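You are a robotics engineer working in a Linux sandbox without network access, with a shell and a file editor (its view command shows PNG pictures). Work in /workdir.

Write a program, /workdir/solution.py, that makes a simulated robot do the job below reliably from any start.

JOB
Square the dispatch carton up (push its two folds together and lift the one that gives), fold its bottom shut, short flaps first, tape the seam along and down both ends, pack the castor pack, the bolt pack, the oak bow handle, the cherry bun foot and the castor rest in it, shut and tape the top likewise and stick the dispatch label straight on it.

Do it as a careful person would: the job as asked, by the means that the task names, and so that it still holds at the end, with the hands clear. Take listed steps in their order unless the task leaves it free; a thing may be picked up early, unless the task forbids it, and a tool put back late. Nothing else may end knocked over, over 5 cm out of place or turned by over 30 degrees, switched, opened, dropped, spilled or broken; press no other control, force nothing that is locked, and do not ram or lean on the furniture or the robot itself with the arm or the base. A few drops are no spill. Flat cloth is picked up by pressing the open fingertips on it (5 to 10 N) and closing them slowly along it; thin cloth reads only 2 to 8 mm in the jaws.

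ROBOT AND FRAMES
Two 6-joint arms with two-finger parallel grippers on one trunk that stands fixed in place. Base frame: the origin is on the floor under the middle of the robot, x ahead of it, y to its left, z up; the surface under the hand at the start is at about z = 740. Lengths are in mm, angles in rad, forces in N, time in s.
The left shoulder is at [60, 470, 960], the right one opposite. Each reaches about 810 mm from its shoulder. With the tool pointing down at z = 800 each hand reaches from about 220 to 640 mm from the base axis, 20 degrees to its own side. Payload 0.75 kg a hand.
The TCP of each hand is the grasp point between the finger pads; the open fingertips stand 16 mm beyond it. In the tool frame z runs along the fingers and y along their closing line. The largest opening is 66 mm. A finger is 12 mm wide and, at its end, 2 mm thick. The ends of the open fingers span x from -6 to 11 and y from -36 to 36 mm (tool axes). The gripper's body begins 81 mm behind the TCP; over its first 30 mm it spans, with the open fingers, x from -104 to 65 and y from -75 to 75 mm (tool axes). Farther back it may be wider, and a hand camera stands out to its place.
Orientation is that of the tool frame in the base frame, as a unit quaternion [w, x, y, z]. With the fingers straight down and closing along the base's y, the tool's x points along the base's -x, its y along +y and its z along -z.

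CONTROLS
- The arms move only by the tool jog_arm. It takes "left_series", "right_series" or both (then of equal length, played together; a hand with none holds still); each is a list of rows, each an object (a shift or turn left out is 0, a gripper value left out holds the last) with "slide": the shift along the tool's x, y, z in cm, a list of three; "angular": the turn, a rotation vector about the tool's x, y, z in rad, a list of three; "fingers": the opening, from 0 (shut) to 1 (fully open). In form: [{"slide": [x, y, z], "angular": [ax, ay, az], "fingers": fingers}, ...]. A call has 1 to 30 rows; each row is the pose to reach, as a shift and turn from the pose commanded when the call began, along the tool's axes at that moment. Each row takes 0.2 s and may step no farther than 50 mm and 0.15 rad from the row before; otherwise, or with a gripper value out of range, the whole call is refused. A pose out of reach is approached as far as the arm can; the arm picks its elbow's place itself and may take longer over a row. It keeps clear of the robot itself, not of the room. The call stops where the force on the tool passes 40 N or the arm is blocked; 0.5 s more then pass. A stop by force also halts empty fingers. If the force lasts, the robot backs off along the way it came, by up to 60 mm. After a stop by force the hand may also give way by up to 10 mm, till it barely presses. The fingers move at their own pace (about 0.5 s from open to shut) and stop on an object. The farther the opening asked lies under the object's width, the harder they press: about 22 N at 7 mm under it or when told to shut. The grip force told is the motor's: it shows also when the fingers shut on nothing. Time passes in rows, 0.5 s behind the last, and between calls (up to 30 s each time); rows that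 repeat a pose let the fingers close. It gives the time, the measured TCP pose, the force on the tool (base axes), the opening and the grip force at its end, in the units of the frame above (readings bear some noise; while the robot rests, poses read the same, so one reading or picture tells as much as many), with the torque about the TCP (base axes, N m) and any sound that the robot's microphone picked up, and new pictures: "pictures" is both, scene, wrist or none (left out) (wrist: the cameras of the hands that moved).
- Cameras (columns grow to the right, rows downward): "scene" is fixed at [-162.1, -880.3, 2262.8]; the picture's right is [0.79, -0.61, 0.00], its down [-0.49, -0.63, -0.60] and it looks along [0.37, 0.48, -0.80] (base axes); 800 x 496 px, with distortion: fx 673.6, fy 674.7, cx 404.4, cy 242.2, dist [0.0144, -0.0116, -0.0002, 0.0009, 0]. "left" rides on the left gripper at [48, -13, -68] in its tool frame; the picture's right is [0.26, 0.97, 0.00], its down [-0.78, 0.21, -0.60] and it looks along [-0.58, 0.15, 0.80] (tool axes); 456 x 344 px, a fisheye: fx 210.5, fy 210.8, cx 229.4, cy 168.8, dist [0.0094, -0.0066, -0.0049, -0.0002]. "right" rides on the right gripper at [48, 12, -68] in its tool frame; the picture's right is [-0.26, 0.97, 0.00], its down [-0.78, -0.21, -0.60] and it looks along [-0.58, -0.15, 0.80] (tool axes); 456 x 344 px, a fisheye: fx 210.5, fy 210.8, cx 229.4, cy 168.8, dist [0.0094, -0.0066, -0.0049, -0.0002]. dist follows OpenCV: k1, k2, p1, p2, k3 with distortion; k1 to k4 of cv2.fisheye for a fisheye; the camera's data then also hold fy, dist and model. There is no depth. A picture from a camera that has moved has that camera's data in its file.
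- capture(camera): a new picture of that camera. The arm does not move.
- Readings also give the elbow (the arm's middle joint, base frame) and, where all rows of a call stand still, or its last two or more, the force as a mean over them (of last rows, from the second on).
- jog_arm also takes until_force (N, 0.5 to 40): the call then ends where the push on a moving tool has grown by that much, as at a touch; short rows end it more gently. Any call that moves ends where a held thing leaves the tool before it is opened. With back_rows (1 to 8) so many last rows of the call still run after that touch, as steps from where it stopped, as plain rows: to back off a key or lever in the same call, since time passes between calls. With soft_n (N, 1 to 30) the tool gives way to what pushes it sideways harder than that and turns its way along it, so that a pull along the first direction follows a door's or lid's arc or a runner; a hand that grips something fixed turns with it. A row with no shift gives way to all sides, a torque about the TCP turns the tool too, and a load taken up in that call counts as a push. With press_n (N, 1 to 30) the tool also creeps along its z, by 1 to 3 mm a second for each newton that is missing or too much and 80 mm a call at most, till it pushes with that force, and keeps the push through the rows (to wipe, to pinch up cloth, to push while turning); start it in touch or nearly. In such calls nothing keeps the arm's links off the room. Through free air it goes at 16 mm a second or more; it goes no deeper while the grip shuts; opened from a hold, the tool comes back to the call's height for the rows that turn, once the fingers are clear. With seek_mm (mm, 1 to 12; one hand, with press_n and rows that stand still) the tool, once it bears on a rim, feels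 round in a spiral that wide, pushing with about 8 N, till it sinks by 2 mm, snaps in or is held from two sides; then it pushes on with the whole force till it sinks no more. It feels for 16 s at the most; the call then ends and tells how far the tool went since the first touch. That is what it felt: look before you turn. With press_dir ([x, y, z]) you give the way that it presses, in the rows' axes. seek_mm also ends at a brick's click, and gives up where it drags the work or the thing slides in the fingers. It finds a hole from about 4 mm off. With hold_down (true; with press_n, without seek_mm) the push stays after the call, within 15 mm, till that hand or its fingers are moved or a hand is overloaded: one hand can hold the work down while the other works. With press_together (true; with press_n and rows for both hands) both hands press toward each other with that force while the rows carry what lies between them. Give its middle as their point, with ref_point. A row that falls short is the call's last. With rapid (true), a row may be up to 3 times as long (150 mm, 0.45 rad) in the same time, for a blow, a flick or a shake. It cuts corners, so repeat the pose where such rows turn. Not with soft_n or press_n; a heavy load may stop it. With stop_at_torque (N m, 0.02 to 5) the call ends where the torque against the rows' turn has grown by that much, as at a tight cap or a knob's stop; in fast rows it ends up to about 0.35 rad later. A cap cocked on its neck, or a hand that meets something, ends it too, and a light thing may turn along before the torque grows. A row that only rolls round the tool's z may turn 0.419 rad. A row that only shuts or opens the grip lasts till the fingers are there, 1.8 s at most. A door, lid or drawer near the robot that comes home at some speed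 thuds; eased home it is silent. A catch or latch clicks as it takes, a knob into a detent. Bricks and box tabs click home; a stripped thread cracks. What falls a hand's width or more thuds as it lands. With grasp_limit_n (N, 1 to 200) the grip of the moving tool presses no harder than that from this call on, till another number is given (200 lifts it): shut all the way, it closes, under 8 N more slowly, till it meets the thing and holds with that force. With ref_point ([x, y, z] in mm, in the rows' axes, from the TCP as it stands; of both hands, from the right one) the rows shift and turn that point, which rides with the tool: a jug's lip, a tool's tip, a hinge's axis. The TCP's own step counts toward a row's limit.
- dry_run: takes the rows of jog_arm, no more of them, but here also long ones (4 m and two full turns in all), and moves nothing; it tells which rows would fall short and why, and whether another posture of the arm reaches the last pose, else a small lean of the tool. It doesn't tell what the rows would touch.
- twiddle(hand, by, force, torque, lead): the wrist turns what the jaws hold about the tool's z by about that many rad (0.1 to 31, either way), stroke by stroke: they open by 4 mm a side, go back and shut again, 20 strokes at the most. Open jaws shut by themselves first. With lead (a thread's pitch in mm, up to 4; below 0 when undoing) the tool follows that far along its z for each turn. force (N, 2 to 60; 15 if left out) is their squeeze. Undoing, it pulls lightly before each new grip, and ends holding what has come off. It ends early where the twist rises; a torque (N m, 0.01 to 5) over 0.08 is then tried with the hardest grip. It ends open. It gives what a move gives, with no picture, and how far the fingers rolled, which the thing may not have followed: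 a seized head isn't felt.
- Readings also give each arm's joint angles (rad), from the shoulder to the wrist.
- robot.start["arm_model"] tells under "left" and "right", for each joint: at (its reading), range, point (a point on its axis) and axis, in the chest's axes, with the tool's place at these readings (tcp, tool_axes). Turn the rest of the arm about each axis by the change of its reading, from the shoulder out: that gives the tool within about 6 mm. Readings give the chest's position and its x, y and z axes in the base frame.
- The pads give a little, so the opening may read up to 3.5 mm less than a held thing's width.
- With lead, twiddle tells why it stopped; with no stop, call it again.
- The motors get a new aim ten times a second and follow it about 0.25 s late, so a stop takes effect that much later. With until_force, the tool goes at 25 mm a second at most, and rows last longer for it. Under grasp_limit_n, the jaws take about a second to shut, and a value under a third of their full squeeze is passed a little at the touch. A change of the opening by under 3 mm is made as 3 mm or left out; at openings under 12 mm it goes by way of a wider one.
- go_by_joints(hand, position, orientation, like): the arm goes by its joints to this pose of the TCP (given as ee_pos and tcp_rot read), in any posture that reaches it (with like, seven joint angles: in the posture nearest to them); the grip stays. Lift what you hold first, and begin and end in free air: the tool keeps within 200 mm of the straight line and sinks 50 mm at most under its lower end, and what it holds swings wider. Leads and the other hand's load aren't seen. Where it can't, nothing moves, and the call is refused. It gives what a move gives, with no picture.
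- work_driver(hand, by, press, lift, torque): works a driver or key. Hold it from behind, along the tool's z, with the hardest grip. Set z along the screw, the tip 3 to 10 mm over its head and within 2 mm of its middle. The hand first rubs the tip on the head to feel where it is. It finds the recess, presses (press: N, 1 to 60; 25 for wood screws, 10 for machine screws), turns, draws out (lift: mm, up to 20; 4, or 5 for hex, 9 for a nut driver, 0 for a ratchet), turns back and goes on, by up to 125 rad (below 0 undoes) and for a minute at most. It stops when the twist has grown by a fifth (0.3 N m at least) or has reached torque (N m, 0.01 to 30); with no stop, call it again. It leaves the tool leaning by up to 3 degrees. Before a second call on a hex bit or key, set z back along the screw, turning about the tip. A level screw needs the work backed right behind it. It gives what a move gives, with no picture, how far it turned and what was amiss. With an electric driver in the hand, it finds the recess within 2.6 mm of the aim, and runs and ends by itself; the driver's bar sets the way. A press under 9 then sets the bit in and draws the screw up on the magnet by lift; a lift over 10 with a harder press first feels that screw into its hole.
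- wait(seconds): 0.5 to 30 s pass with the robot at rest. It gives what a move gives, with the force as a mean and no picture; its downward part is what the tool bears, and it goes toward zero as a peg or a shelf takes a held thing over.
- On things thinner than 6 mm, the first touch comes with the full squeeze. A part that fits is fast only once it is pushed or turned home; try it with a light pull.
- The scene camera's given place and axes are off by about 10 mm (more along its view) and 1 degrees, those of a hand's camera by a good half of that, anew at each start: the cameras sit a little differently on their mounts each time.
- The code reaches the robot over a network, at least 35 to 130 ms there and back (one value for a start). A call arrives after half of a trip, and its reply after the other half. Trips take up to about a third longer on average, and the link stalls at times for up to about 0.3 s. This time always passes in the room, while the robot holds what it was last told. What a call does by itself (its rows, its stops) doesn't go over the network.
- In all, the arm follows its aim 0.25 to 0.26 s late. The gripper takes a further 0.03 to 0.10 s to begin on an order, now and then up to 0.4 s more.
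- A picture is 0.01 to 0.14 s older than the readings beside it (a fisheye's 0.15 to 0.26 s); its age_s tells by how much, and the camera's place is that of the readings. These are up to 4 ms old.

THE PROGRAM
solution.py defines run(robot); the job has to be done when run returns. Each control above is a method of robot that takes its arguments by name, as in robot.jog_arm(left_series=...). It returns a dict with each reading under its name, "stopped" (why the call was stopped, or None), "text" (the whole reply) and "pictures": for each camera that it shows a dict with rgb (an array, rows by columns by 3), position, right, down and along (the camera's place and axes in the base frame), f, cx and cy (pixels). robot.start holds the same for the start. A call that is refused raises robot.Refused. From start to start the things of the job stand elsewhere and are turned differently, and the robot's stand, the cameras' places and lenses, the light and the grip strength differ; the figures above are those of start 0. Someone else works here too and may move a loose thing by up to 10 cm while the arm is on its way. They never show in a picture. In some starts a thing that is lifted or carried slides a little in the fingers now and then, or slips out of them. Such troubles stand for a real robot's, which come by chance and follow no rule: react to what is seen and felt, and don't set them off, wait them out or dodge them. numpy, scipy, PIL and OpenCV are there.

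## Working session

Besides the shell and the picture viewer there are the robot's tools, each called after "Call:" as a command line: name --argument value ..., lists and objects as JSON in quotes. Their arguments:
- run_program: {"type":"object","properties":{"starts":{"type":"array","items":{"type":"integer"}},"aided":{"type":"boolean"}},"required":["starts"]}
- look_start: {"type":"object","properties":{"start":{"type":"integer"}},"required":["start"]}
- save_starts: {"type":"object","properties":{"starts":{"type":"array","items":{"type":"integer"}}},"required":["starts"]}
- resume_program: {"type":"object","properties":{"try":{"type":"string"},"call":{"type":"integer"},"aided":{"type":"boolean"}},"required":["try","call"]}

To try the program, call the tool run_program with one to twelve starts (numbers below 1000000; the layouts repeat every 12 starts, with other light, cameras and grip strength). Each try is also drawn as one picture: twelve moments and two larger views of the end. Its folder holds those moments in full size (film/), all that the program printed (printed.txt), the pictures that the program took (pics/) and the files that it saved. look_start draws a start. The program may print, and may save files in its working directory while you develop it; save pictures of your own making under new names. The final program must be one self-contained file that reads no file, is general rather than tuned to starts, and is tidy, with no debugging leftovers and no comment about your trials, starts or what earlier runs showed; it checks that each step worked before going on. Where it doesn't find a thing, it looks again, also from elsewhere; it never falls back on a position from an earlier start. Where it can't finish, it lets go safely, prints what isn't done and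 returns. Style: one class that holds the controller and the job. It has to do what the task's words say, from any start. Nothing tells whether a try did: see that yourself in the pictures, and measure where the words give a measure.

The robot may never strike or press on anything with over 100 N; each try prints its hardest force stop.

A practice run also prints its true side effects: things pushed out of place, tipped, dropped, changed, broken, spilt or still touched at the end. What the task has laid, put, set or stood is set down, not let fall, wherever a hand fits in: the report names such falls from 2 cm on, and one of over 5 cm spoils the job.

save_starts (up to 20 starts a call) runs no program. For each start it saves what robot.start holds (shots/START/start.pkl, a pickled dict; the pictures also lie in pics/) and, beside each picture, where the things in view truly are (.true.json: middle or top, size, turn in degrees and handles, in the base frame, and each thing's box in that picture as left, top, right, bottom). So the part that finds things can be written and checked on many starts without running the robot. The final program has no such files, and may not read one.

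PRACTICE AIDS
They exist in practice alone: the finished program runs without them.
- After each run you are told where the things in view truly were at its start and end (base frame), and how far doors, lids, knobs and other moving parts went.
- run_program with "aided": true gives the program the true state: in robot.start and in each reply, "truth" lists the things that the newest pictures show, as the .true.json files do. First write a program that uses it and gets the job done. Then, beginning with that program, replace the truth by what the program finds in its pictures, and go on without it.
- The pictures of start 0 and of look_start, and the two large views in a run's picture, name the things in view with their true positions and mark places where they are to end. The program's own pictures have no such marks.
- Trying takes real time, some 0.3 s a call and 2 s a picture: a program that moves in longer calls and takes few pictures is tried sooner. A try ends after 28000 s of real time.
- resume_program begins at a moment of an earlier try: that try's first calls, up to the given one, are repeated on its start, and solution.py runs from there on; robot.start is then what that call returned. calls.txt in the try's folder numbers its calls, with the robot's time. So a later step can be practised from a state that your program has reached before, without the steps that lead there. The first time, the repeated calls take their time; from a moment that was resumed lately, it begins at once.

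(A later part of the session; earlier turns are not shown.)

```bash
cd /workdir; ls; ls dev; cat dev/p0.py
```

```text
__pycache__
dev
pics
runs
shots
solution.py
start0
L
core.py
e.py
e1.py
e_full.py
film.py
fit1.py
fit2.py
fitk.py
lib.py
mk.sh
mock.py
mont.py
p0.py
p1.py
p2.py
p3.py
p4.py
rec.py
resume.txt
scan.py
zdev.py
"""Square up, tape, pack, close and label a dispatch carton with two soft arms."""
import cv2
import numpy as np
from scipy.ndimage import gaussian_filter, map_coordinates
from scipy.optimize import least_squares
from scipy.spatial.transform import Rotation


# ---------------------------------------------------------------- geometry (mm, degrees)

def vec(*a):
    return np.array(a, float)


def norm(v):
    return float(np.linalg.norm(v))


def unit(v):
    return np.asarray(v, float) / norm(v)


def sind(d):
    return np.sin(np.radians(d))


def cosd(d):
    return np.cos(np.radians(d))


def wrap(a, period=360.0):
    return (a + period / 2) % period - period / 2


def heading(v):
    return float(np.degrees(np.arctan2(v[1], v[0])))


def rot(v):
    """Rotation matrix of a rotation vector in radians."""
    return cv2.Rodrigues(np.asarray(v, float))[0]


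def rotvec(R):
    return Rotation.from_matrix(R).as_rotvec()


def Rx(d):
    return rot([np.radians(d), 0, 0])


def Ry(d):
    return rot([0, np.radians(d), 0])


def Rz(d):
    return rot([0, 0, np.radians(d)])


def axes(z, y):
    """Orientation with this z axis and its y axis as near to y as can be."""
    z = unit(z)
    y = unit(y - z * np.dot(y, z))
    return np.column_stack([np.cross(y, z), y, z])


X, Y, Z = np.eye(3)
DOWN = axes(-Z, Y)
TABLE = 740.0


def leaning(head, lean, roll=0):
    """Tool tipped from straight down toward a heading; at roll 0 its camera is underneath."""
    return Rz(head) @ Ry(-lean) @ DOWN @ Rz(roll)


# ---------------------------------------------------------------- the arms

HANDS = ("left", "right")
SIDE = {"left": 1, "right": -1}
UPPER_ARM, FOREARM, HAND, ELBOW_BEND, TIP = 305.9, 300.0, 200.0, 0.1965, 16.0
FULL_OPEN = 66.0
JOINT_LOW = vec(-3.054, -1.815, 0.3, -3.054, -1.833, -3.054)
JOINT_HIGH = vec(3.054, 1.222, 3.107, 3.054, 2.199, 3.054)
STIFFNESS = vec(72, 250, 227, 70, 160, 22)                  # N m / rad
FRICTION = np.radians([0.25, 0.6, 0.58, 0.25, 0.18, 0.4])   # lag behind the command
SAG = np.radians([0, 0.13, 0.15, 0.85, 0.5, 0])             # per N m of own weight
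FLEX = np.radians([0, 0, 0, 1.1, 0.5, 0])                   # per N m, unseen by the motors
HAND_OUTLINE = np.array([(x, y * s, z) for s in (-1, 1) for x, y, z in (
    (0, 36, 16), (0, 45, -35), (0, 75, -81), (0, 75, -115), (-104, 25, -81), (-104, 25, -125),
    (65, 25, -65), (65, 25, -110), (0, 35, -200))], float)


def shoulder(hand):
    return vec(60, 470 * SIDE[hand], 960)


def forward(hand, q):
    """TCP, tool axes, Jacobian (m, rad) and the joint torques of the arm's own weight."""
    s, base = -SIDE[hand], shoulder(hand)
    waist = rot([0, 0, s * q[0]])
    elbow = base + waist @ rot([0, q[1] + ELBOW_BEND, 0])[:, 2] * UPPER_ARM
    fore = waist @ rot([0, q[1] + q[2], 0])
    wrist = elbow + fore[:, 2] * FOREARM
    rolled = fore @ rot([0, 0, s * q[3]])
    bent = rolled @ rot([0, q[4], 0])
    R = bent @ rot([0, 0, s * q[5]])
    p = wrist + HAND * R[:, 2]
    axis = np.array([s * Z, waist[:, 1], waist[:, 1], s * fore[:, 2], rolled[:, 1], s * R[:, 2]])
    pivot = np.array([base, base, elbow, wrist, wrist, wrist])
    lever = np.cross(axis, p - pivot) / 1000
    weight = np.zeros(6)
    for newton, place, n in ((8, (base + elbow) / 2, 2), (9, (elbow + wrist) / 2, 3),
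                             (9, wrist + 70 * R[:, 2], 6)):
        arm = (place - pivot[:n]) / 1000
        weight[:n] -= newton * (axis[:n, 0] * arm[:, 1] - axis[:n, 1] * arm[:, 0])
    return p, R, np.hstack([lever, axis]).T, weight


def inverse(hand, p, R):
    """Joint angles of both wrist postures; none when the pose is out of reach."""
    s = -SIDE[hand]
    w = p - HAND * R[:, 2] - shoulder(hand)
    d = norm(w)
    if not 60 < d < UPPER_ARM + FOREARM - 0.5:
        return []
    yaw, pitch = np.arctan2(w[1], w[0]), np.arctan2(np.hypot(w[0], w[1]), w[2])
    a = pitch - np.arccos((UPPER_ARM ** 2 + d * d - FOREARM ** 2) / (2 * UPPER_ARM * d))
    b = pitch + np.arccos((FOREARM ** 2 + d * d - UPPER_ARM ** 2) / (2 * FOREARM * d))
    M = (rot([0, 0, yaw]) @ rot([0, b, 0])).T @ R
    bend = np.arccos(np.clip(M[2, 2], -1, 1))
    roll, spin = np.arctan2(M[1, 2], M[0, 2]), np.arctan2(M[2, 1], -M[2, 0])
    return [vec(s * yaw, a - ELBOW_BEND, b - a + ELBOW_BEND, s * wrap(roll + k, 2 * np.pi),
                sign * bend, s * wrap(spin + k, 2 * np.pi)) for sign, k in ((1, 0), (-1, np.pi))]


def joint_margin(q):
    return float(np.min(np.minimum(q - JOINT_LOW, JOINT_HIGH - q)))


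def at_tip(p, R, *rest):
    """Waypoint that puts the fingertips, not the TCP, at p."""
    return (p - TIP * R[:, 2], R, *rest)


# ---------------------------------------------------------------- pictures

def project(cam, points):
    """Pixels of points in a fisheye picture; cam holds the lens, the place p and the axes R."""
    c = (np.asarray(points, float) - cam["p"]) @ cam["R"]
    r = np.hypot(c[..., 0], c[..., 1]) + 1e-9
    t = np.minimum(np.arctan2(r, c[..., 2]), 1.5)
    k, t2 = cam["dist"], t * t
    s = np.where(t < 1.3, t * (1 + t2 * (k[0] + t2 * (k[1] + t2 * (k[2] + t2 * k[3])))), 2 * t) / r
    return np.stack([cam["f"] * s * c[..., 0] + cam["cx"], cam["fy"] * s * c[..., 1] + cam["cy"]], -1)


def sample(image, uv, order=1):
    return map_coordinates(image, [uv[..., 1], uv[..., 0]], order=order, cval=0)


def edge_points(edges, spacing):
    """Points, directions and outward normals along edges (from, to, outward)."""
    rows = []
    for a, b, out in edges:
        n = max(2, round(norm(b - a) / spacing))
        rows += [(a + (b - a) * (k + 0.5) / n, unit(b - a), out) for k in range(n)]
    return tuple(np.array(rows).transpose(1, 0, 2))


def edge_normals(cam, P, T, N):
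    u = project(cam, P)
    t = project(cam, P + T) - u
    n = np.stack([-t[..., 1], t[..., 0]], -1) / (np.linalg.norm(t, axis=-1, keepdims=True) + 1e-9)
    return u, n * np.sign(((project(cam, P + N) - u) * n).sum(-1, keepdims=True))


def find_edges(cam, image, mask, P, T, N, reach, least=12):
    """Where the image falls off most steeply, within reach pixels across each edge point."""
    u, n = edge_normals(cam, P, T, N)
    s = np.arange(-reach - 1.5, reach + 1.6, 0.5)
    uv = u[:, None] + s[None, :, None] * n[:, None]
    v, m = sample(image, uv), sample(mask, uv, 0) > 0
    fall = (v[:, :-4] - v[:, 4:]) * (m[:, :-4] & m[:, 4:])
    s = s[2:-2]
    k = np.clip((fall * (1 - 0.3 * (s / reach) ** 2)).argmax(1), 1, len(s) - 2)
    a, b, c = (fall[np.arange(len(k)), k + d] for d in (-1, 0, 1))
    shift = s[k] + np.clip(0.25 * (a - c) / np.minimum(a - 2 * b + c, -1e-6), -0.5, 0.5)
    seen = m[:, m.shape[1] // 2]
    return u + shift[:, None] * n, n, seen & (b > least) & (a > 0) & (c > 0), seen


def fill(cam, solids, grow=0):
    """Mask of convex solids, each given by its corners."""
    mask = np.zeros(cam["rgb"].shape[:2], np.uint8)
    k = np.linspace(0, 1, 5)[:, None, None, None]
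    for corners in solids:
        corners = np.asarray(corners, float)
        uv = project(cam, corners[None, None] * k + corners[None, :, None] * (1 - k)).reshape(-1, 2)
        cv2.fillConvexPoly(mask, cv2.convexHull(np.round(uv * 8).astype(np.int32)), 1, shift=3)
    return cv2.dilate(mask, np.ones((2 * grow + 1,) * 2, np.uint8)) > 0


def nudged(cam, x):
    """The camera shifted by x[:3] mm and turned by x[3:] mrad."""
    return dict(cam, p=cam["p"] + x[:3], R=rot(x[3:] / 1000) @ cam["R"])


def grid(*ranges):
    return np.stack(np.meshgrid(*ranges, indexing="ij"), -1).reshape(-1, len(ranges))


def contrast(cam, image, mask, P, T, N, gap):
    """Mean fall of the image across edge points; P may hold many guesses at once."""
    u, n = edge_normals(cam, P, T, N)
    a, b = u - gap * n, u + gap * n
    return ((sample(image, a) - sample(image, b)) * sample(mask, a, 0) * sample(mask, b, 0)).mean(-1)


def resect(cam, image, mask, model, reaches, spread):
    """Camera pose that lays a model's edges on the picture, its information matrix, and the
    share of the edge points in view that agree."""
    P, T, N = model
    x = np.zeros(6)
    for reach in reaches:
        U, n, ok, seen = find_edges(nudged(cam, x), image, mask, P, T, N, reach)
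        fit = least_squares(
            lambda x: np.r_[((project(nudged(cam, x), P[ok]) - U[ok]) * n[ok]).sum(1), x / spread * reach / 6],
            x, loss="cauchy", f_scale=reach / 5, max_nfev=15)
        x = fit.x
    J = fit.jac[:-6]
    return nudged(cam, x), J.T @ J, np.sum(np.abs(fit.fun[:-6]) < 1) / max(seen.sum(), 40)


def tan_image(rgb):
    return gaussian_filter(rgb[..., 0].astype(float) - rgb[..., 2], 0.6)


# ---------------------------------------------------------------- the things

LENGTH, WIDTH, HEIGHT, FLAP, BOARD = 240.0, 170.0, 101.0, 85.0, 3.5
REACH = 136.0                       # from the walls' middle to the edge of a straight flap
MIDDLE = vec(380, -20, 90)          # x, y and heading of the seam where the carton is turned over
BENCH = vec(370, -95, 133)          # and where it is taped


def finger_edges():
    edges = []
    for s in (-1, 1):
        edges += [(vec(-1, 33 * s, 16), vec(7, 33 * s, 16), Z)] * 4
        edges += [(vec(-3, 33 * s, 16), vec(-12, 33 * s, -34), -X),
                  (vec(8, 35 * s, 16), vec(20, 46 * s, -34), vec(1, s, 0))]
    return edge_points(edges, 2.6)


def finger_solids(opening):
    rings = [(17, -4, 9, 3), (-40, -14, 24, 17), (-52, -16, 28, 40), (-85, -20, 28, 40)]
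    return [[(x, s * (opening / 2 + y), z) for z, x0, x1, thick in pair for x in (x0, x1) for y in (0, thick)]
            for s in (-1, 1) for pair in zip(rings, rings[1:])]


def flat_edges():
    """Outline of the flat carton about the middle of the wall that it lies on."""
    edges = [(vec(-45, 120, 3.5), vec(45, 120, 3.5), Y), (vec(-45, -290, 12), vec(45, -290, 12), -Y)]
    for s in (-1, 1):
        edges += [(vec(136 * s, -285, 13.5), vec(136 * s, -55, 13.5), s * X),
                  (vec(136 * s, -42, 3.5), vec(136 * s, 115, 3.5), s * X),
                  (vec(55 * s, 118, 3.5), vec(131 * s, 118, 3.5), Y),
                  (vec(55 * s, -288, 13.5), vec(131 * s, -288, 13.5), -Y)]
    return edge_points(edges, 7)


def placed(model, p, R):
    P, T, N = model
    return P @ R.T + p, T @ R.T, N @ R.T


class Trouble(Exception):
    """A step could not be done."""
```

```bash
cd /workdir; cat dev/p1.py
```

```text
class CartonJob:
    """The controller of both arms and the job that they do."""

    def __init__(self, robot):
        self.robot = robot
        self.now = dict(robot.start)
        self.offset = {h: np.zeros(6) for h in HANDS}     # joint zeros, rad
        self.mount = {h: np.zeros(6) for h in HANDS}      # camera mount errors, mm and mrad
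        self.lead = {h: np.zeros(6) for h in HANDS}       # friction that is being made up for
        self.trim = {h: np.zeros(6) for h in HANDS}
        self.load = {h: None for h in HANDS}              # weight in N and its place in the tool
        self.carried = {h: [] for h in HANDS}             # outline of the load, in the tool
        self.box = vec(440, -40, 90)                      # x, y and heading of the carton's seam
        self.bulk = vec(0, 0, 0)                          # its half length, half width and height
        self.lens, self.sent, self.plan, self.goal = {}, {}, {}, {}
        for h in HANDS:
            self.lens[h] = self.as_view(h, robot.start["pictures"][h])
            self.take_as_is(h)
        self.init_job()

    # ------------------------------------------------------------ readings

    def read_pose(self, h):
        w, x, y, z = self.now[h + "_tcp_rot"]
        return vec(*self.now[h + "_ee_pos"]), Rotation.from_quat([x, y, z, w]).as_matrix()

    def read_joints(self, h):
        told = np.delete(vec(*self.now[h + "_joint angles"]), 2)
        return self.nearest(h, *self.read_pose(h), told, strict=False)

    def joints(self, h):
        q = self.read_joints(h)
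        return q + self.offset[h] + FLEX * forward(h, q)[3]

    def pose(self, h):
        """Where the TCP truly is."""
        return forward(h, self.joints(h))[:2]

    def tip(self, h):
        p, R = self.pose(h)
        return p + TIP * R[:, 2]

    def width(self, h):
        return float(self.now[h + "_grip_width"])

    def force(self, h):
        return vec(*self.now[h + "_force"])

    # ------------------------------------------------------------ motion

    @staticmethod
    def nearest(h, p, R, q, strict=True):
        found = [q + wrap(k - q, 2 * np.pi) for k in inverse(h, p, R)]
        if found:
            return min(found, key=lambda k: np.abs(k - q).sum())
        if strict:
            raise Trouble(f"the {h} hand cannot reach {np.round(p)}")
        return q

    def take_as_is(self, h):
        """After a stop the robot holds the measured pose: plan on from there."""
        q = self.read_joints(h)
        self.sent[h] = forward(h, q - SAG * forward(h, q)[3])[:2]
        self.plan[h] = self.joints(h)
        opening = self.goal[h][2] if h in self.goal else FULL_OPEN
        self.goal[h] = (*self.pose(h), opening, np.zeros(3))
        self.lead[h] = np.zeros(6)

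    def command(self, h, q, push):
        """The pose to ask for so that the soft joints come to q and the tool pushes so."""
        _, R, J, weight = forward(h, q)
        self.lead[h] = np.clip(self.lead[h] + 3 * (q - self.plan[h]), -FRICTION, FRICTION)
        self.plan[h] = q
        wrench = np.r_[push, 0, 0, 0]
        if self.load[h]:
            newton, place = self.load[h]
            wrench = wrench + newton * np.r_[Z, np.cross(R @ place, Z) / 1000]
        q = q - self.offset[h] - (FLEX + SAG) * weight + J.T @ wrench / STIFFNESS
        q = np.clip(q + self.lead[h] + self.trim[h], JOINT_LOW + 0.02, JOINT_HIGH - 0.02)
        return forward(h, q)[:2]

    def call(self, name, **args):
        reply = getattr(self.robot, name)(**args)
        self.now.update(reply)
        return reply

    def play(self, paths, hold=0, **options):
        """Run rows (p, R, opening, push) of true poses; tells whether they ran to the end."""
        count = max(len(path) for path in paths.values()) + hold
        solved = {}
        for h, path in paths.items():
            q, solved[h] = self.plan[h], []
            for way in path + path[-1:] * (count - len(path)):
                q = self.nearest(h, way[0], way[1], q)
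                if joint_margin(q - self.offset[h]) < -0.03:
                    raise Trouble(f"the {h} arm cannot turn far enough at {np.round(way[0])}")
                solved[h].append((q, way))
        rows = {h: [] for h in paths}
        last = {h: self.sent[h] for h in paths}
        for k in range(count):
            poses = {h: self.command(h, solved[h][k][0], solved[h][k][1][3]) for h in paths}
            n = max(self.steps(last[h], poses[h], 49, 0.148) for h in paths)
            for h in paths:
                self.goal[h] = solved[h][k][1]
                rows[h] += [(*self.between(last[h], poses[h], (i + 1) / n), self.goal[h][2])
                            for i in range(n)]
            last = poses
        for k in range(0, len(next(iter(rows.values()))), 30):
            series = {}
            for h in paths:
                p0, R0 = self.sent[h]
                series[h + "_series"] = [
                    {"slide": (R0.T @ (p - p0) / 10).tolist(), "angular": rotvec(R0.T @ R).tolist(),
                     "fingers": float(np.clip(g / FULL_OPEN, 0, 1))} for p, R, g in rows[h][k:k + 30]]
            reply = self.call("jog_arm", **series, **options)
            for h in paths:
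                self.sent[h] = rows[h][k:k + 30][-1][:2]
            if reply["stopped"]:
                for h in paths:
                    self.take_as_is(h)
                return False
        return True

    @staticmethod
    def steps(a, b, shift, turn):
        return max(1, int(np.ceil(max(norm(b[0] - a[0]) / shift, norm(rotvec(b[1] @ a[1].T)) / turn))))

    @staticmethod
    def between(a, b, k):
        return a[0] + k * (b[0] - a[0]), rot(k * rotvec(b[1] @ a[1].T)) @ a[1]

    def move(self, ways, step=36, **options):
        """Straight lines through waypoints (p, R, opening, push); the hands keep in step.
        An opening that is left out stays as it is, a push that is left out is none."""
        paths, last = {h: [] for h in ways}, {h: self.goal[h] for h in ways}
        for k in range(max(len(w) for w in ways.values())):
            ahead = {}
            for h, w in ways.items():
                p, R, g, push = (*w[min(k, len(w) - 1)], None, None)[:4]
                ahead[h] = (vec(*p), R, last[h][2] if g is None else g,
                            np.zeros(3) if push is None else vec(*push))
            n = max(max(self.steps(last[h], ahead[h], step, min(0.12, step / 150)),
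                        int(norm(ahead[h][3] - last[h][3]) * 2 / step)) for h in ways)
            for h, (_, _, g, push) in ahead.items():
                paths[h] += [(*self.between(last[h], ahead[h], i / n), g,
                              last[h][3] + (push - last[h][3]) * i / n) for i in range(1, n + 1)]
            last = ahead
        return self.play(paths, **options)

    def posture(self, h, ways):
        """How well the arm can run through poses, and the joint angles to begin with."""
        best = (-9.0, None)
        for first in inverse(h, *ways[0][:2]):
            q, margin = first, 0.25
            for way in ways:
                reached = self.nearest(h, way[0], way[1], q, strict=False)
                margin, q = min(margin, joint_margin(reached - self.offset[h]) - 9 * (reached is q)), reached
            merit = margin - 0.03 * np.abs(first - self.plan[h]).max() - 0.02 * abs(first[3])
            best = max(best, (merit, first), key=lambda b: b[0])
        return best

    def clearance(self, h, q):
        """How far a hand and what it carries stay from the carton and the things on the table."""
        p, R = forward(h, q)[:2]
        points = p + np.vstack([HAND_OUTLINE, *self.carried[h]]) @ R.T
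        local = (points - vec(*self.box[:2], TABLE)) @ Rz(self.box[2])
        return min(np.max(np.abs(local) - self.bulk, 1).min(), points[:, 2].min() - TABLE - 65)

    def swing(self, ways, **options):
        """Go through free air, along lines of the joints that arch over what is in the way,
        to each hand's first waypoint, in the posture that suits the further ones."""
        arcs, n = {}, 1
        for h, way in ways.items():
            start, end = self.plan[h], self.posture(h, way)[1]
            if end is None or joint_margin(end) < 0:
                raise Trouble(f"the {h} hand cannot reach {np.round(way[0][0])}")
            wanted = min(25, self.clearance(h, start) - 3, self.clearance(h, end) - 3)
            for arch in np.arange(0, 0.61, 0.1):
                def arc(k, start=start, end=end, arch=arch):
                    return start + (end - start) * k - vec(0, arch, 0, 0, 0, 0) * np.sin(np.pi * k)
                if min(self.clearance(h, arc(k)) for k in np.linspace(0, 1, 16)) > wanted:
                    break
            probe = [forward(h, arc(k / 8)) for k in range(9)]
            n = max(n, int(np.abs(end - start).max() / 0.2) + 1,
                    *(-(-self.steps(a, b, 44 / 20, 0.135 / 20) * 8 // 20) for a, b in zip(probe, probe[1:])))
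            arcs[h] = arc, (*way[0], self.goal[h][2])[2]
        return self.play({h: [(*forward(h, arc(k / n))[:2], opening, np.zeros(3)) for k in range(1, n + 1)]
                          for h, (arc, opening) in arcs.items()}, **options)

    def grip(self, openings, rows=3, **options):
        return self.play({h: [(*self.goal[h][:2], g, self.goal[h][3])] * rows
                          for h, g in openings.items()}, **options)

    def jump(self, h, p, R):
        """The robot's own joint move, which also makes the commanded pose known."""
        q = self.posture(h, [(p, R)])[1]
        self.sent[h] = self.command(h, q, np.zeros(3))
        self.goal[h] = (p, R, self.goal[h][2], np.zeros(3))
        x, y, z, w = Rotation.from_matrix(self.sent[h][1]).as_quat().tolist()
        reply = self.call("go_by_joints", hand=h, position=self.sent[h][0].tolist(),
                          orientation=[w, x, y, z], like=np.insert(q, 2, 0).tolist())
        if reply["stopped"]:
            self.take_as_is(h)

    # ------------------------------------------------------------ cameras

    def as_view(self, h, picture):
        p, R = self.read_pose(h)
        view = {k: picture[k] for k in ("rgb", "f", "fy", "cx", "cy", "dist")}
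        looks = np.array([picture["right"], picture["down"], picture["along"]], float).T
        u, _, w = np.linalg.svd(R.T @ looks)
        q = self.read_joints(h)
        view.update(hand=h, q=q + FLEX * forward(h, q)[3], opening=self.width(h),
                    seat=(R.T @ (vec(*picture["position"]) - p), u @ w))
        return view

    def look(self, h):
        return self.as_view(h, self.call("capture", camera=h)["pictures"][h])

    def view_pose(self, h, target, eye, head, up=10):
        """Tool pose that has the camera at eye, with target a little over the picture's middle
        and the picture's lower edge toward the heading."""
        place, looks = self.lens[h]["seat"]
        R = axes(target - eye, Rz(head) @ X) @ Rx(-up) @ looks.T
        return eye - R @ place, R
```

```bash
cd /workdir; cat dev/p3.py dev/p4.py; cat dev/e.py; cat dev/e_full.py
```

```text
    # ------------------------------------------------------------ squaring up

    def at_fold(self, y, z, lean, push=(0, 0), opening=0):
        """The right-hand fingertip on the line along which the flat carton is pushed."""
        C = Rz(self.flat[2])
        tip = vec(-25, y + opening / 2 * cosd(lean), z + opening / 2 * sind(lean))
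        return at_tip(vec(*self.flat[:2], TABLE) + C @ tip, C @ Rx(lean) @ DOWN, opening, C @ vec(0, *push))

    def on_line(self, h):
        return (Rz(-self.flat[2]) @ (self.tip(h) - vec(*self.flat[:2], TABLE)))[1:]

    def break_folds(self, force):
        """Push the two folds together and lift the right one; tells whether it gave."""
        at = self.at_fold
        self.swing({"left": [at(140, 100, -30)], "right": [at(-303, 100, 20)]})
        self.move({"left": [at(133, 20, -30)], "right": [at(-301, 20, 20)]})
        self.move({"left": [at(128, 4, -30), at(128, 0, -30, (0, -4))],
                   "right": [at(-300, 4, 20), at(-300, 0, 20, (0, -4))]}, step=8)
        stop, low = self.on_line("left"), self.on_line("right")[1]
        self.move({"left": [at(*stop, -30, (0, -0.7 * force))], "right": [at(-300, low + 8, 20)]}, step=10)
        fold = stop[0] - 413
        self.move({"left": [at(*stop, -30, (-0.8 * force, -0.7 * force))],
                   "right": [at(fold, low + 8, 20), at(fold, low + 8, 20, (force, 0)),
                             at(fold + 2, 25, 16, (force, 1)), at(fold + 5, 45, 2, (force, 1))]}, step=8)
        self.show('lift', 'lr')
        self.flat[:2] += (Rz(self.flat[2]) @ Y)[:2] * (self.on_line("left")[0] - 123)

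        def raised(angle, push, lean):
            return at(-125 - WIDTH * cosd(angle), 7 + WIDTH * sind(angle), lean, (push, 0))

        self.move({"left": [at(123, stop[1], -30, (-6, -8))],
                   "right": [raised(25, 10, 15), raised(40, 5, 25), raised(55, 3, 30)]}, step=15)
        self.show('55', 'r'); self.P(self.on_line("left"), self.on_line("right"))
        gave = 325 < self.on_line("left")[0] - self.on_line("right")[0] < 365
        self.move({"left": [at(123, stop[1], -30, (-2, -4))],
                   "right": [raised(40, 2, 25), raised(20, 0, 15), at(-305, 70, 12), at(-305, 100, 12)]}, step=20)
        return gave

    def bend_folds(self):
        """Hook the raised fold and take it over the top and well past square, for it springs back."""
        at, lean = self.at_fold, 12
        low = self.on_line("left")[1]

        def hook(angle, push=(0, 0), slid=0, up=0, back=0):
            tipped = np.interp(angle, [110, 160], [lean, 0])
            hang = FULL_OPEN * sind(tipped)
            y = -LENGTH / 2 - WIDTH * cosd(angle) - BOARD * min(1, 1 / np.tan(np.radians(angle / 2)))
            y += hang * (np.tan(np.radians(tipped)) - np.tan(np.radians(max(0, angle - 90))))
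            return at(y + slid - back, 7 + WIDTH * sind(angle) - hang + up, tipped, push, FULL_OPEN)

        shift = max(range(-70, -171, -10), key=lambda slid: slid / 1000 + min(
            self.posture("left", [at(123 + slid, 0, -42)])[0], self.posture("right", [hook(133, slid=slid)])[0]))
        self.move({"right": [hook(12, up=60, back=15), hook(12, back=15), hook(12)]}, step=20)
        self.move({"left": [at(123, low, -30, (-6, -6))],
                   "right": [hook(13, (8, 0)), hook(20, (8, 0)), hook(40, (7, 0)), hook(55, (6, -1))]}, step=15)
        self.show('hook55', 'r')
        slides = [(angle, np.interp(angle, [55, 90], [0, shift])) for angle in (65, 75, 85, 90)]
        self.move({"left": [at(123 + slid, low + 2, np.interp(angle, [55, 80], [-30, -42]), (-4, 0))
                            for angle, slid in slides],
                   "right": [hook(angle, (4, -3), slid) for angle, slid in slides]}, step=15)
        self.move({"right": [hook(90, (2, -8), shift)]}, step=15)
        self.show('90', 'lr')
        self.move({"left": [at(180 + shift, 20, -42), at(100, 100, -42), at(200, 150, -30)]})
        self.move({"right": [hook(angle, (0, -5), shift) for angle in np.linspace(90, 133, 6)]}, step=20)
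        self.show('133', 'r')
        self.call("wait", seconds=15)
        self.move({"right": [hook(angle, (0, -2), shift) for angle in (125, 115, 105, 97)]
                   + [hook(95, slid=shift, up=40, back=15), hook(95, slid=shift - 60, up=70)]}, step=25)
        self.box = vec(*(self.flat[:2] + shift * (Rz(self.flat[2]) @ Y)[:2]), self.flat[2] + 90)
        self.bulk = vec(LENGTH / 2, REACH, WIDTH + 4)

    # ------------------------------------------------------------ carrying the carton

    def both(self, *ways, **options):
        """Move through waypoints that are each given for the same hands."""
        return self.move({h: [w[h] for w in ways] for h in ways[0]}, **options)

    def carry(self, stages, spot, force):
        """Press both hands on the end walls, at a spot (across, up), and take the carton through
        stages (middle, heading, roll about the seam)."""
        def hand(h, spin, stage, force=0, out=0, up=0):
            middle, head, roll = stage
            a, b, c = (Rz(head) @ Rx(roll)).T
            inward = -SIDE[h] * a
            tilt = 8 * sind(roll) - (26 + 7 * spin * cosd(roll)) * cosd(roll)
            R = axes(inward * cosd(tilt) + c * sind(tilt), spin * np.cross(c, inward))
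            tip = middle - inward * (LENGTH / 2 + 3 + out) + spot[0] * b + spot[1] * c + up * Z
            return at_tip(tip, R, 44, force * inward)

        def route(h, spin):
            return [hand(h, spin, stages[0], out=35, up=50)] + [hand(h, spin, stage) for stage in stages]

        def merit(h, spin):
            lowest = min((p + HAND_OUTLINE @ R.T)[:, 2].min() for p, R, *_ in route(h, spin))
            return self.posture(h, route(h, spin))[0] + min(0, lowest - TABLE - 55) / 100

        def hands(stage, **how):
            return {h: hand(h, spins[h], stage, **how) for h in HANDS}

        spins = {h: max((1, -1), key=lambda spin: merit(h, spin)) for h in HANDS}
        self.swing({h: route(h, spins[h]) for h in HANDS})
        self.both(hands(stages[0], out=20))
        self.both(hands(stages[0]), hands(stages[0], force=force), step=10)
        self.show('squeeze', 'lr')
        self.both(*[hands(stage, force=force) for stage in stages[1:-1]], step=25)
        self.show('turned', 'lr')
        self.both(hands(stages[-1], force=force), step=8)
        self.show('down', 'lr')
        self.box = vec(*stages[-1][0][:2], stages[-1][1])
        self.both(hands(stages[-1]), hands(stages[-1], out=15), hands(stages[-1], out=30, up=40), step=15)

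    def blend(self, place, k, height):
        """Middle and heading of the carton a part of the way to another place."""
        x, y, head = self.box + k * (place - self.box)
        return vec(x, y, TABLE + height), head

    def stand_up(self):
        """Stand the lying tube on its top flaps."""
        stages = [(*self.blend(MIDDLE, 0, WIDTH / 2 + up), 90) for up in (0, 30)]
        stages += [(*self.blend(MIDDLE, min(1, 0.4 + 2 * k), 135 + 60 * sind(135 * k) - 25 * k), 90 + 90 * k)
                   for k in np.linspace(0, 1, 8)]
        self.carry(stages + [(*self.blend(MIDDLE, 1, REACH - 1), 180)], (52, 0), 7)
        self.bulk = vec(LENGTH / 2, WIDTH / 2, 2 * REACH)

    def shift(self, place, rim):
        """Slide the standing carton to another place."""
        stages = [(*self.blend(place, k, rim - HEIGHT / 2 + up), 180)
                  for k, up in ((0, 0), (0, 8), (0.33, 8), (0.67, 8), (1, 8), (1, 0))]
        self.carry(stages, (0, 0), 7)

    # ------------------------------------------------------------ flaps

    def finger(self, point, head, lean, opening=0, push=(0, 0, 0), roll=0):
        """Fingertips at a point of the standing carton's frame (along, across, up)."""
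        S = Rz(self.box[2])
        return at_tip(vec(*self.box[:2], TABLE) + S @ vec(*point), S @ leaning(head, lean, roll),
                      opening, S @ vec(*push))

    def fold_short_flaps(self, rim):
        def at(angle, out=0, up=0):
            along = LENGTH / 2 - BOARD - 55 * sind(angle) + 6 * cosd(angle) + out
            high = rim - 6 + 55 * cosd(angle) + 4 * sind(angle) + up
            lean = np.interp(angle, [0, 90, 135], [45, 35, 25])
            return {h: self.finger((SIDE[h] * along, 0, high), 90 + 90 * SIDE[h], lean, 20) for h in HANDS}

        ways = [at(0, 35, 0)] + [at(a) for a in range(0, 131, 10)]
        self.swing({h: [w[h] for w in ways] for h in HANDS})
        self.both(*ways[1:11], step=15)
        self.show('90', 'lr')
        self.both(*ways[11:], step=15)
        self.call("wait", seconds=8)
        self.show('130', 'lr')
        self.both(at(110), at(90, 0, 10), at(90, 0, 100), at(90, 90, 110), step=25)

    def fold_long_flaps(self, rim):
        """The left hand ends astride the seam and keeps both flaps down."""
        def at(h, angle, out=0, up=0, push=0):
            across = WIDTH / 2 - BOARD - 50 * sind(angle) + 4 * cosd(angle) + out
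            high = rim + np.interp(angle, [0, 90], [65, 50]) * cosd(angle) + up
            if h == "left":
                return self.finger((45, 33 - across, high), 180, 35, FULL_OPEN, (0, 0, -push))
            return self.finger((-75, across, high), -45, 30, 0, (0, 0, -push))

        angles = range(0, 91, 15)
        self.swing({h: [at(h, 0, 8 if h == "left" else 25, 50)] + [at(h, a) for a in angles] for h in HANDS})
        self.move({h: [at(h, 0, 8 if h == "left" else 25)] for h in HANDS})
        self.show('ready', 'lr')
        self.move({"right": [at("right", a) for a in angles] + [at("right", 90, push=2)],
                   "left": [at("left", max(0, a - 15)) for a in angles] + [at("left", 80)]}, step=15)
        self.move({"left": [at("left", 90), at("left", 90, push=6)]}, step=10)
        self.show('long', 'lr')
        self.move({"right": [at("right", 90, 0, 20), at("right", 90, 80, 80)]})

    def init_job(self): pass
def cal(s):
    if s.n==0:
        if s.mock: c=s.truth['carton'] if 'carton' in s.truth else dict(centre=[440,40],yaw=-90); s.flat=vec(*c['centre'][:2],c['yaw']+90)
        else: s.flat=s.calibrate()
        s.show('cal'); s.P(s.flat,*[np.degrees(x) for x in s.offset.values()])
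def see(s,tag):
    s.call('capture',camera='scene'); s.show(tag); s.box=s.truebox(); s.P('   box',s.box)
def exp(s):
    R0={h:s.goal[h][1] for h in HANDS}
    def hands(F,up,roll):
        a,b,c=(Rz(89)@Rx(90+roll)).T; o={}
        for h in HANDS:
            inw=-SIDE[h]*a; o[h]=at_tip(vec(484-min(up,70),-58,825)-inw*123+52*b+up*Z,rot(a*np.radians(roll))@R0[h],44,F*inw)
        return o
    def sh(t):
        s.call('capture',camera='scene'); T=s.T(); b=s.goal['left'][1][:,1]; b=b*np.sign(b@vec(1,0,1))
        s.P(t,s.ang(),[(vec(*T[h+' wall']['centre'])-s.tip(h)+49*b) for h in HANDS if h+' wall' in T],s.force('left'),s.force('right'))
        return s.tip('left')[1]-s.tip('right')[1]<222
    s.both(hands(7,0,0),hands(7,70,0),step=20); sh('up')
    for up,roll in ((100,0),(130,0),(160,0),(100,0),(100,15),(100,30),(100,40),(100,50),(100,70),(100,90)):
        s.both(hands(7,up,roll),step=20)
        if sh((up,roll)): break

    def init_job(self): pass
def cal(s):
    if s.n==0:
        if s.mock: c=s.truth['carton'] if 'carton' in s.truth else dict(centre=[440,40],yaw=-90); s.flat=vec(*c['centre'][:2],c['yaw']+90)
        else: s.flat=s.calibrate()
        s.show('cal'); s.P(s.flat,*[np.degrees(x) for x in s.offset.values()])
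def see(s,tag):
    s.call('capture',camera='scene'); s.show(tag); s.box=s.truebox(); s.P('   box',s.box)
def exp(s):
    cal(s)
    if not s.mock: c=s.truth['carton']; s.box=vec(*c['centre'][:2],c['yaw']+180)
    s.stand_up(); see(s,'stood')
    if not s.mock and s.truth['carton']['tilt']<80: return
    s.fold_short_flaps(187); see(s,'short')
    s.shift(BENCH,187); see(s,'bench')
    s.fold_long_flaps(187); see(s,'long')
```

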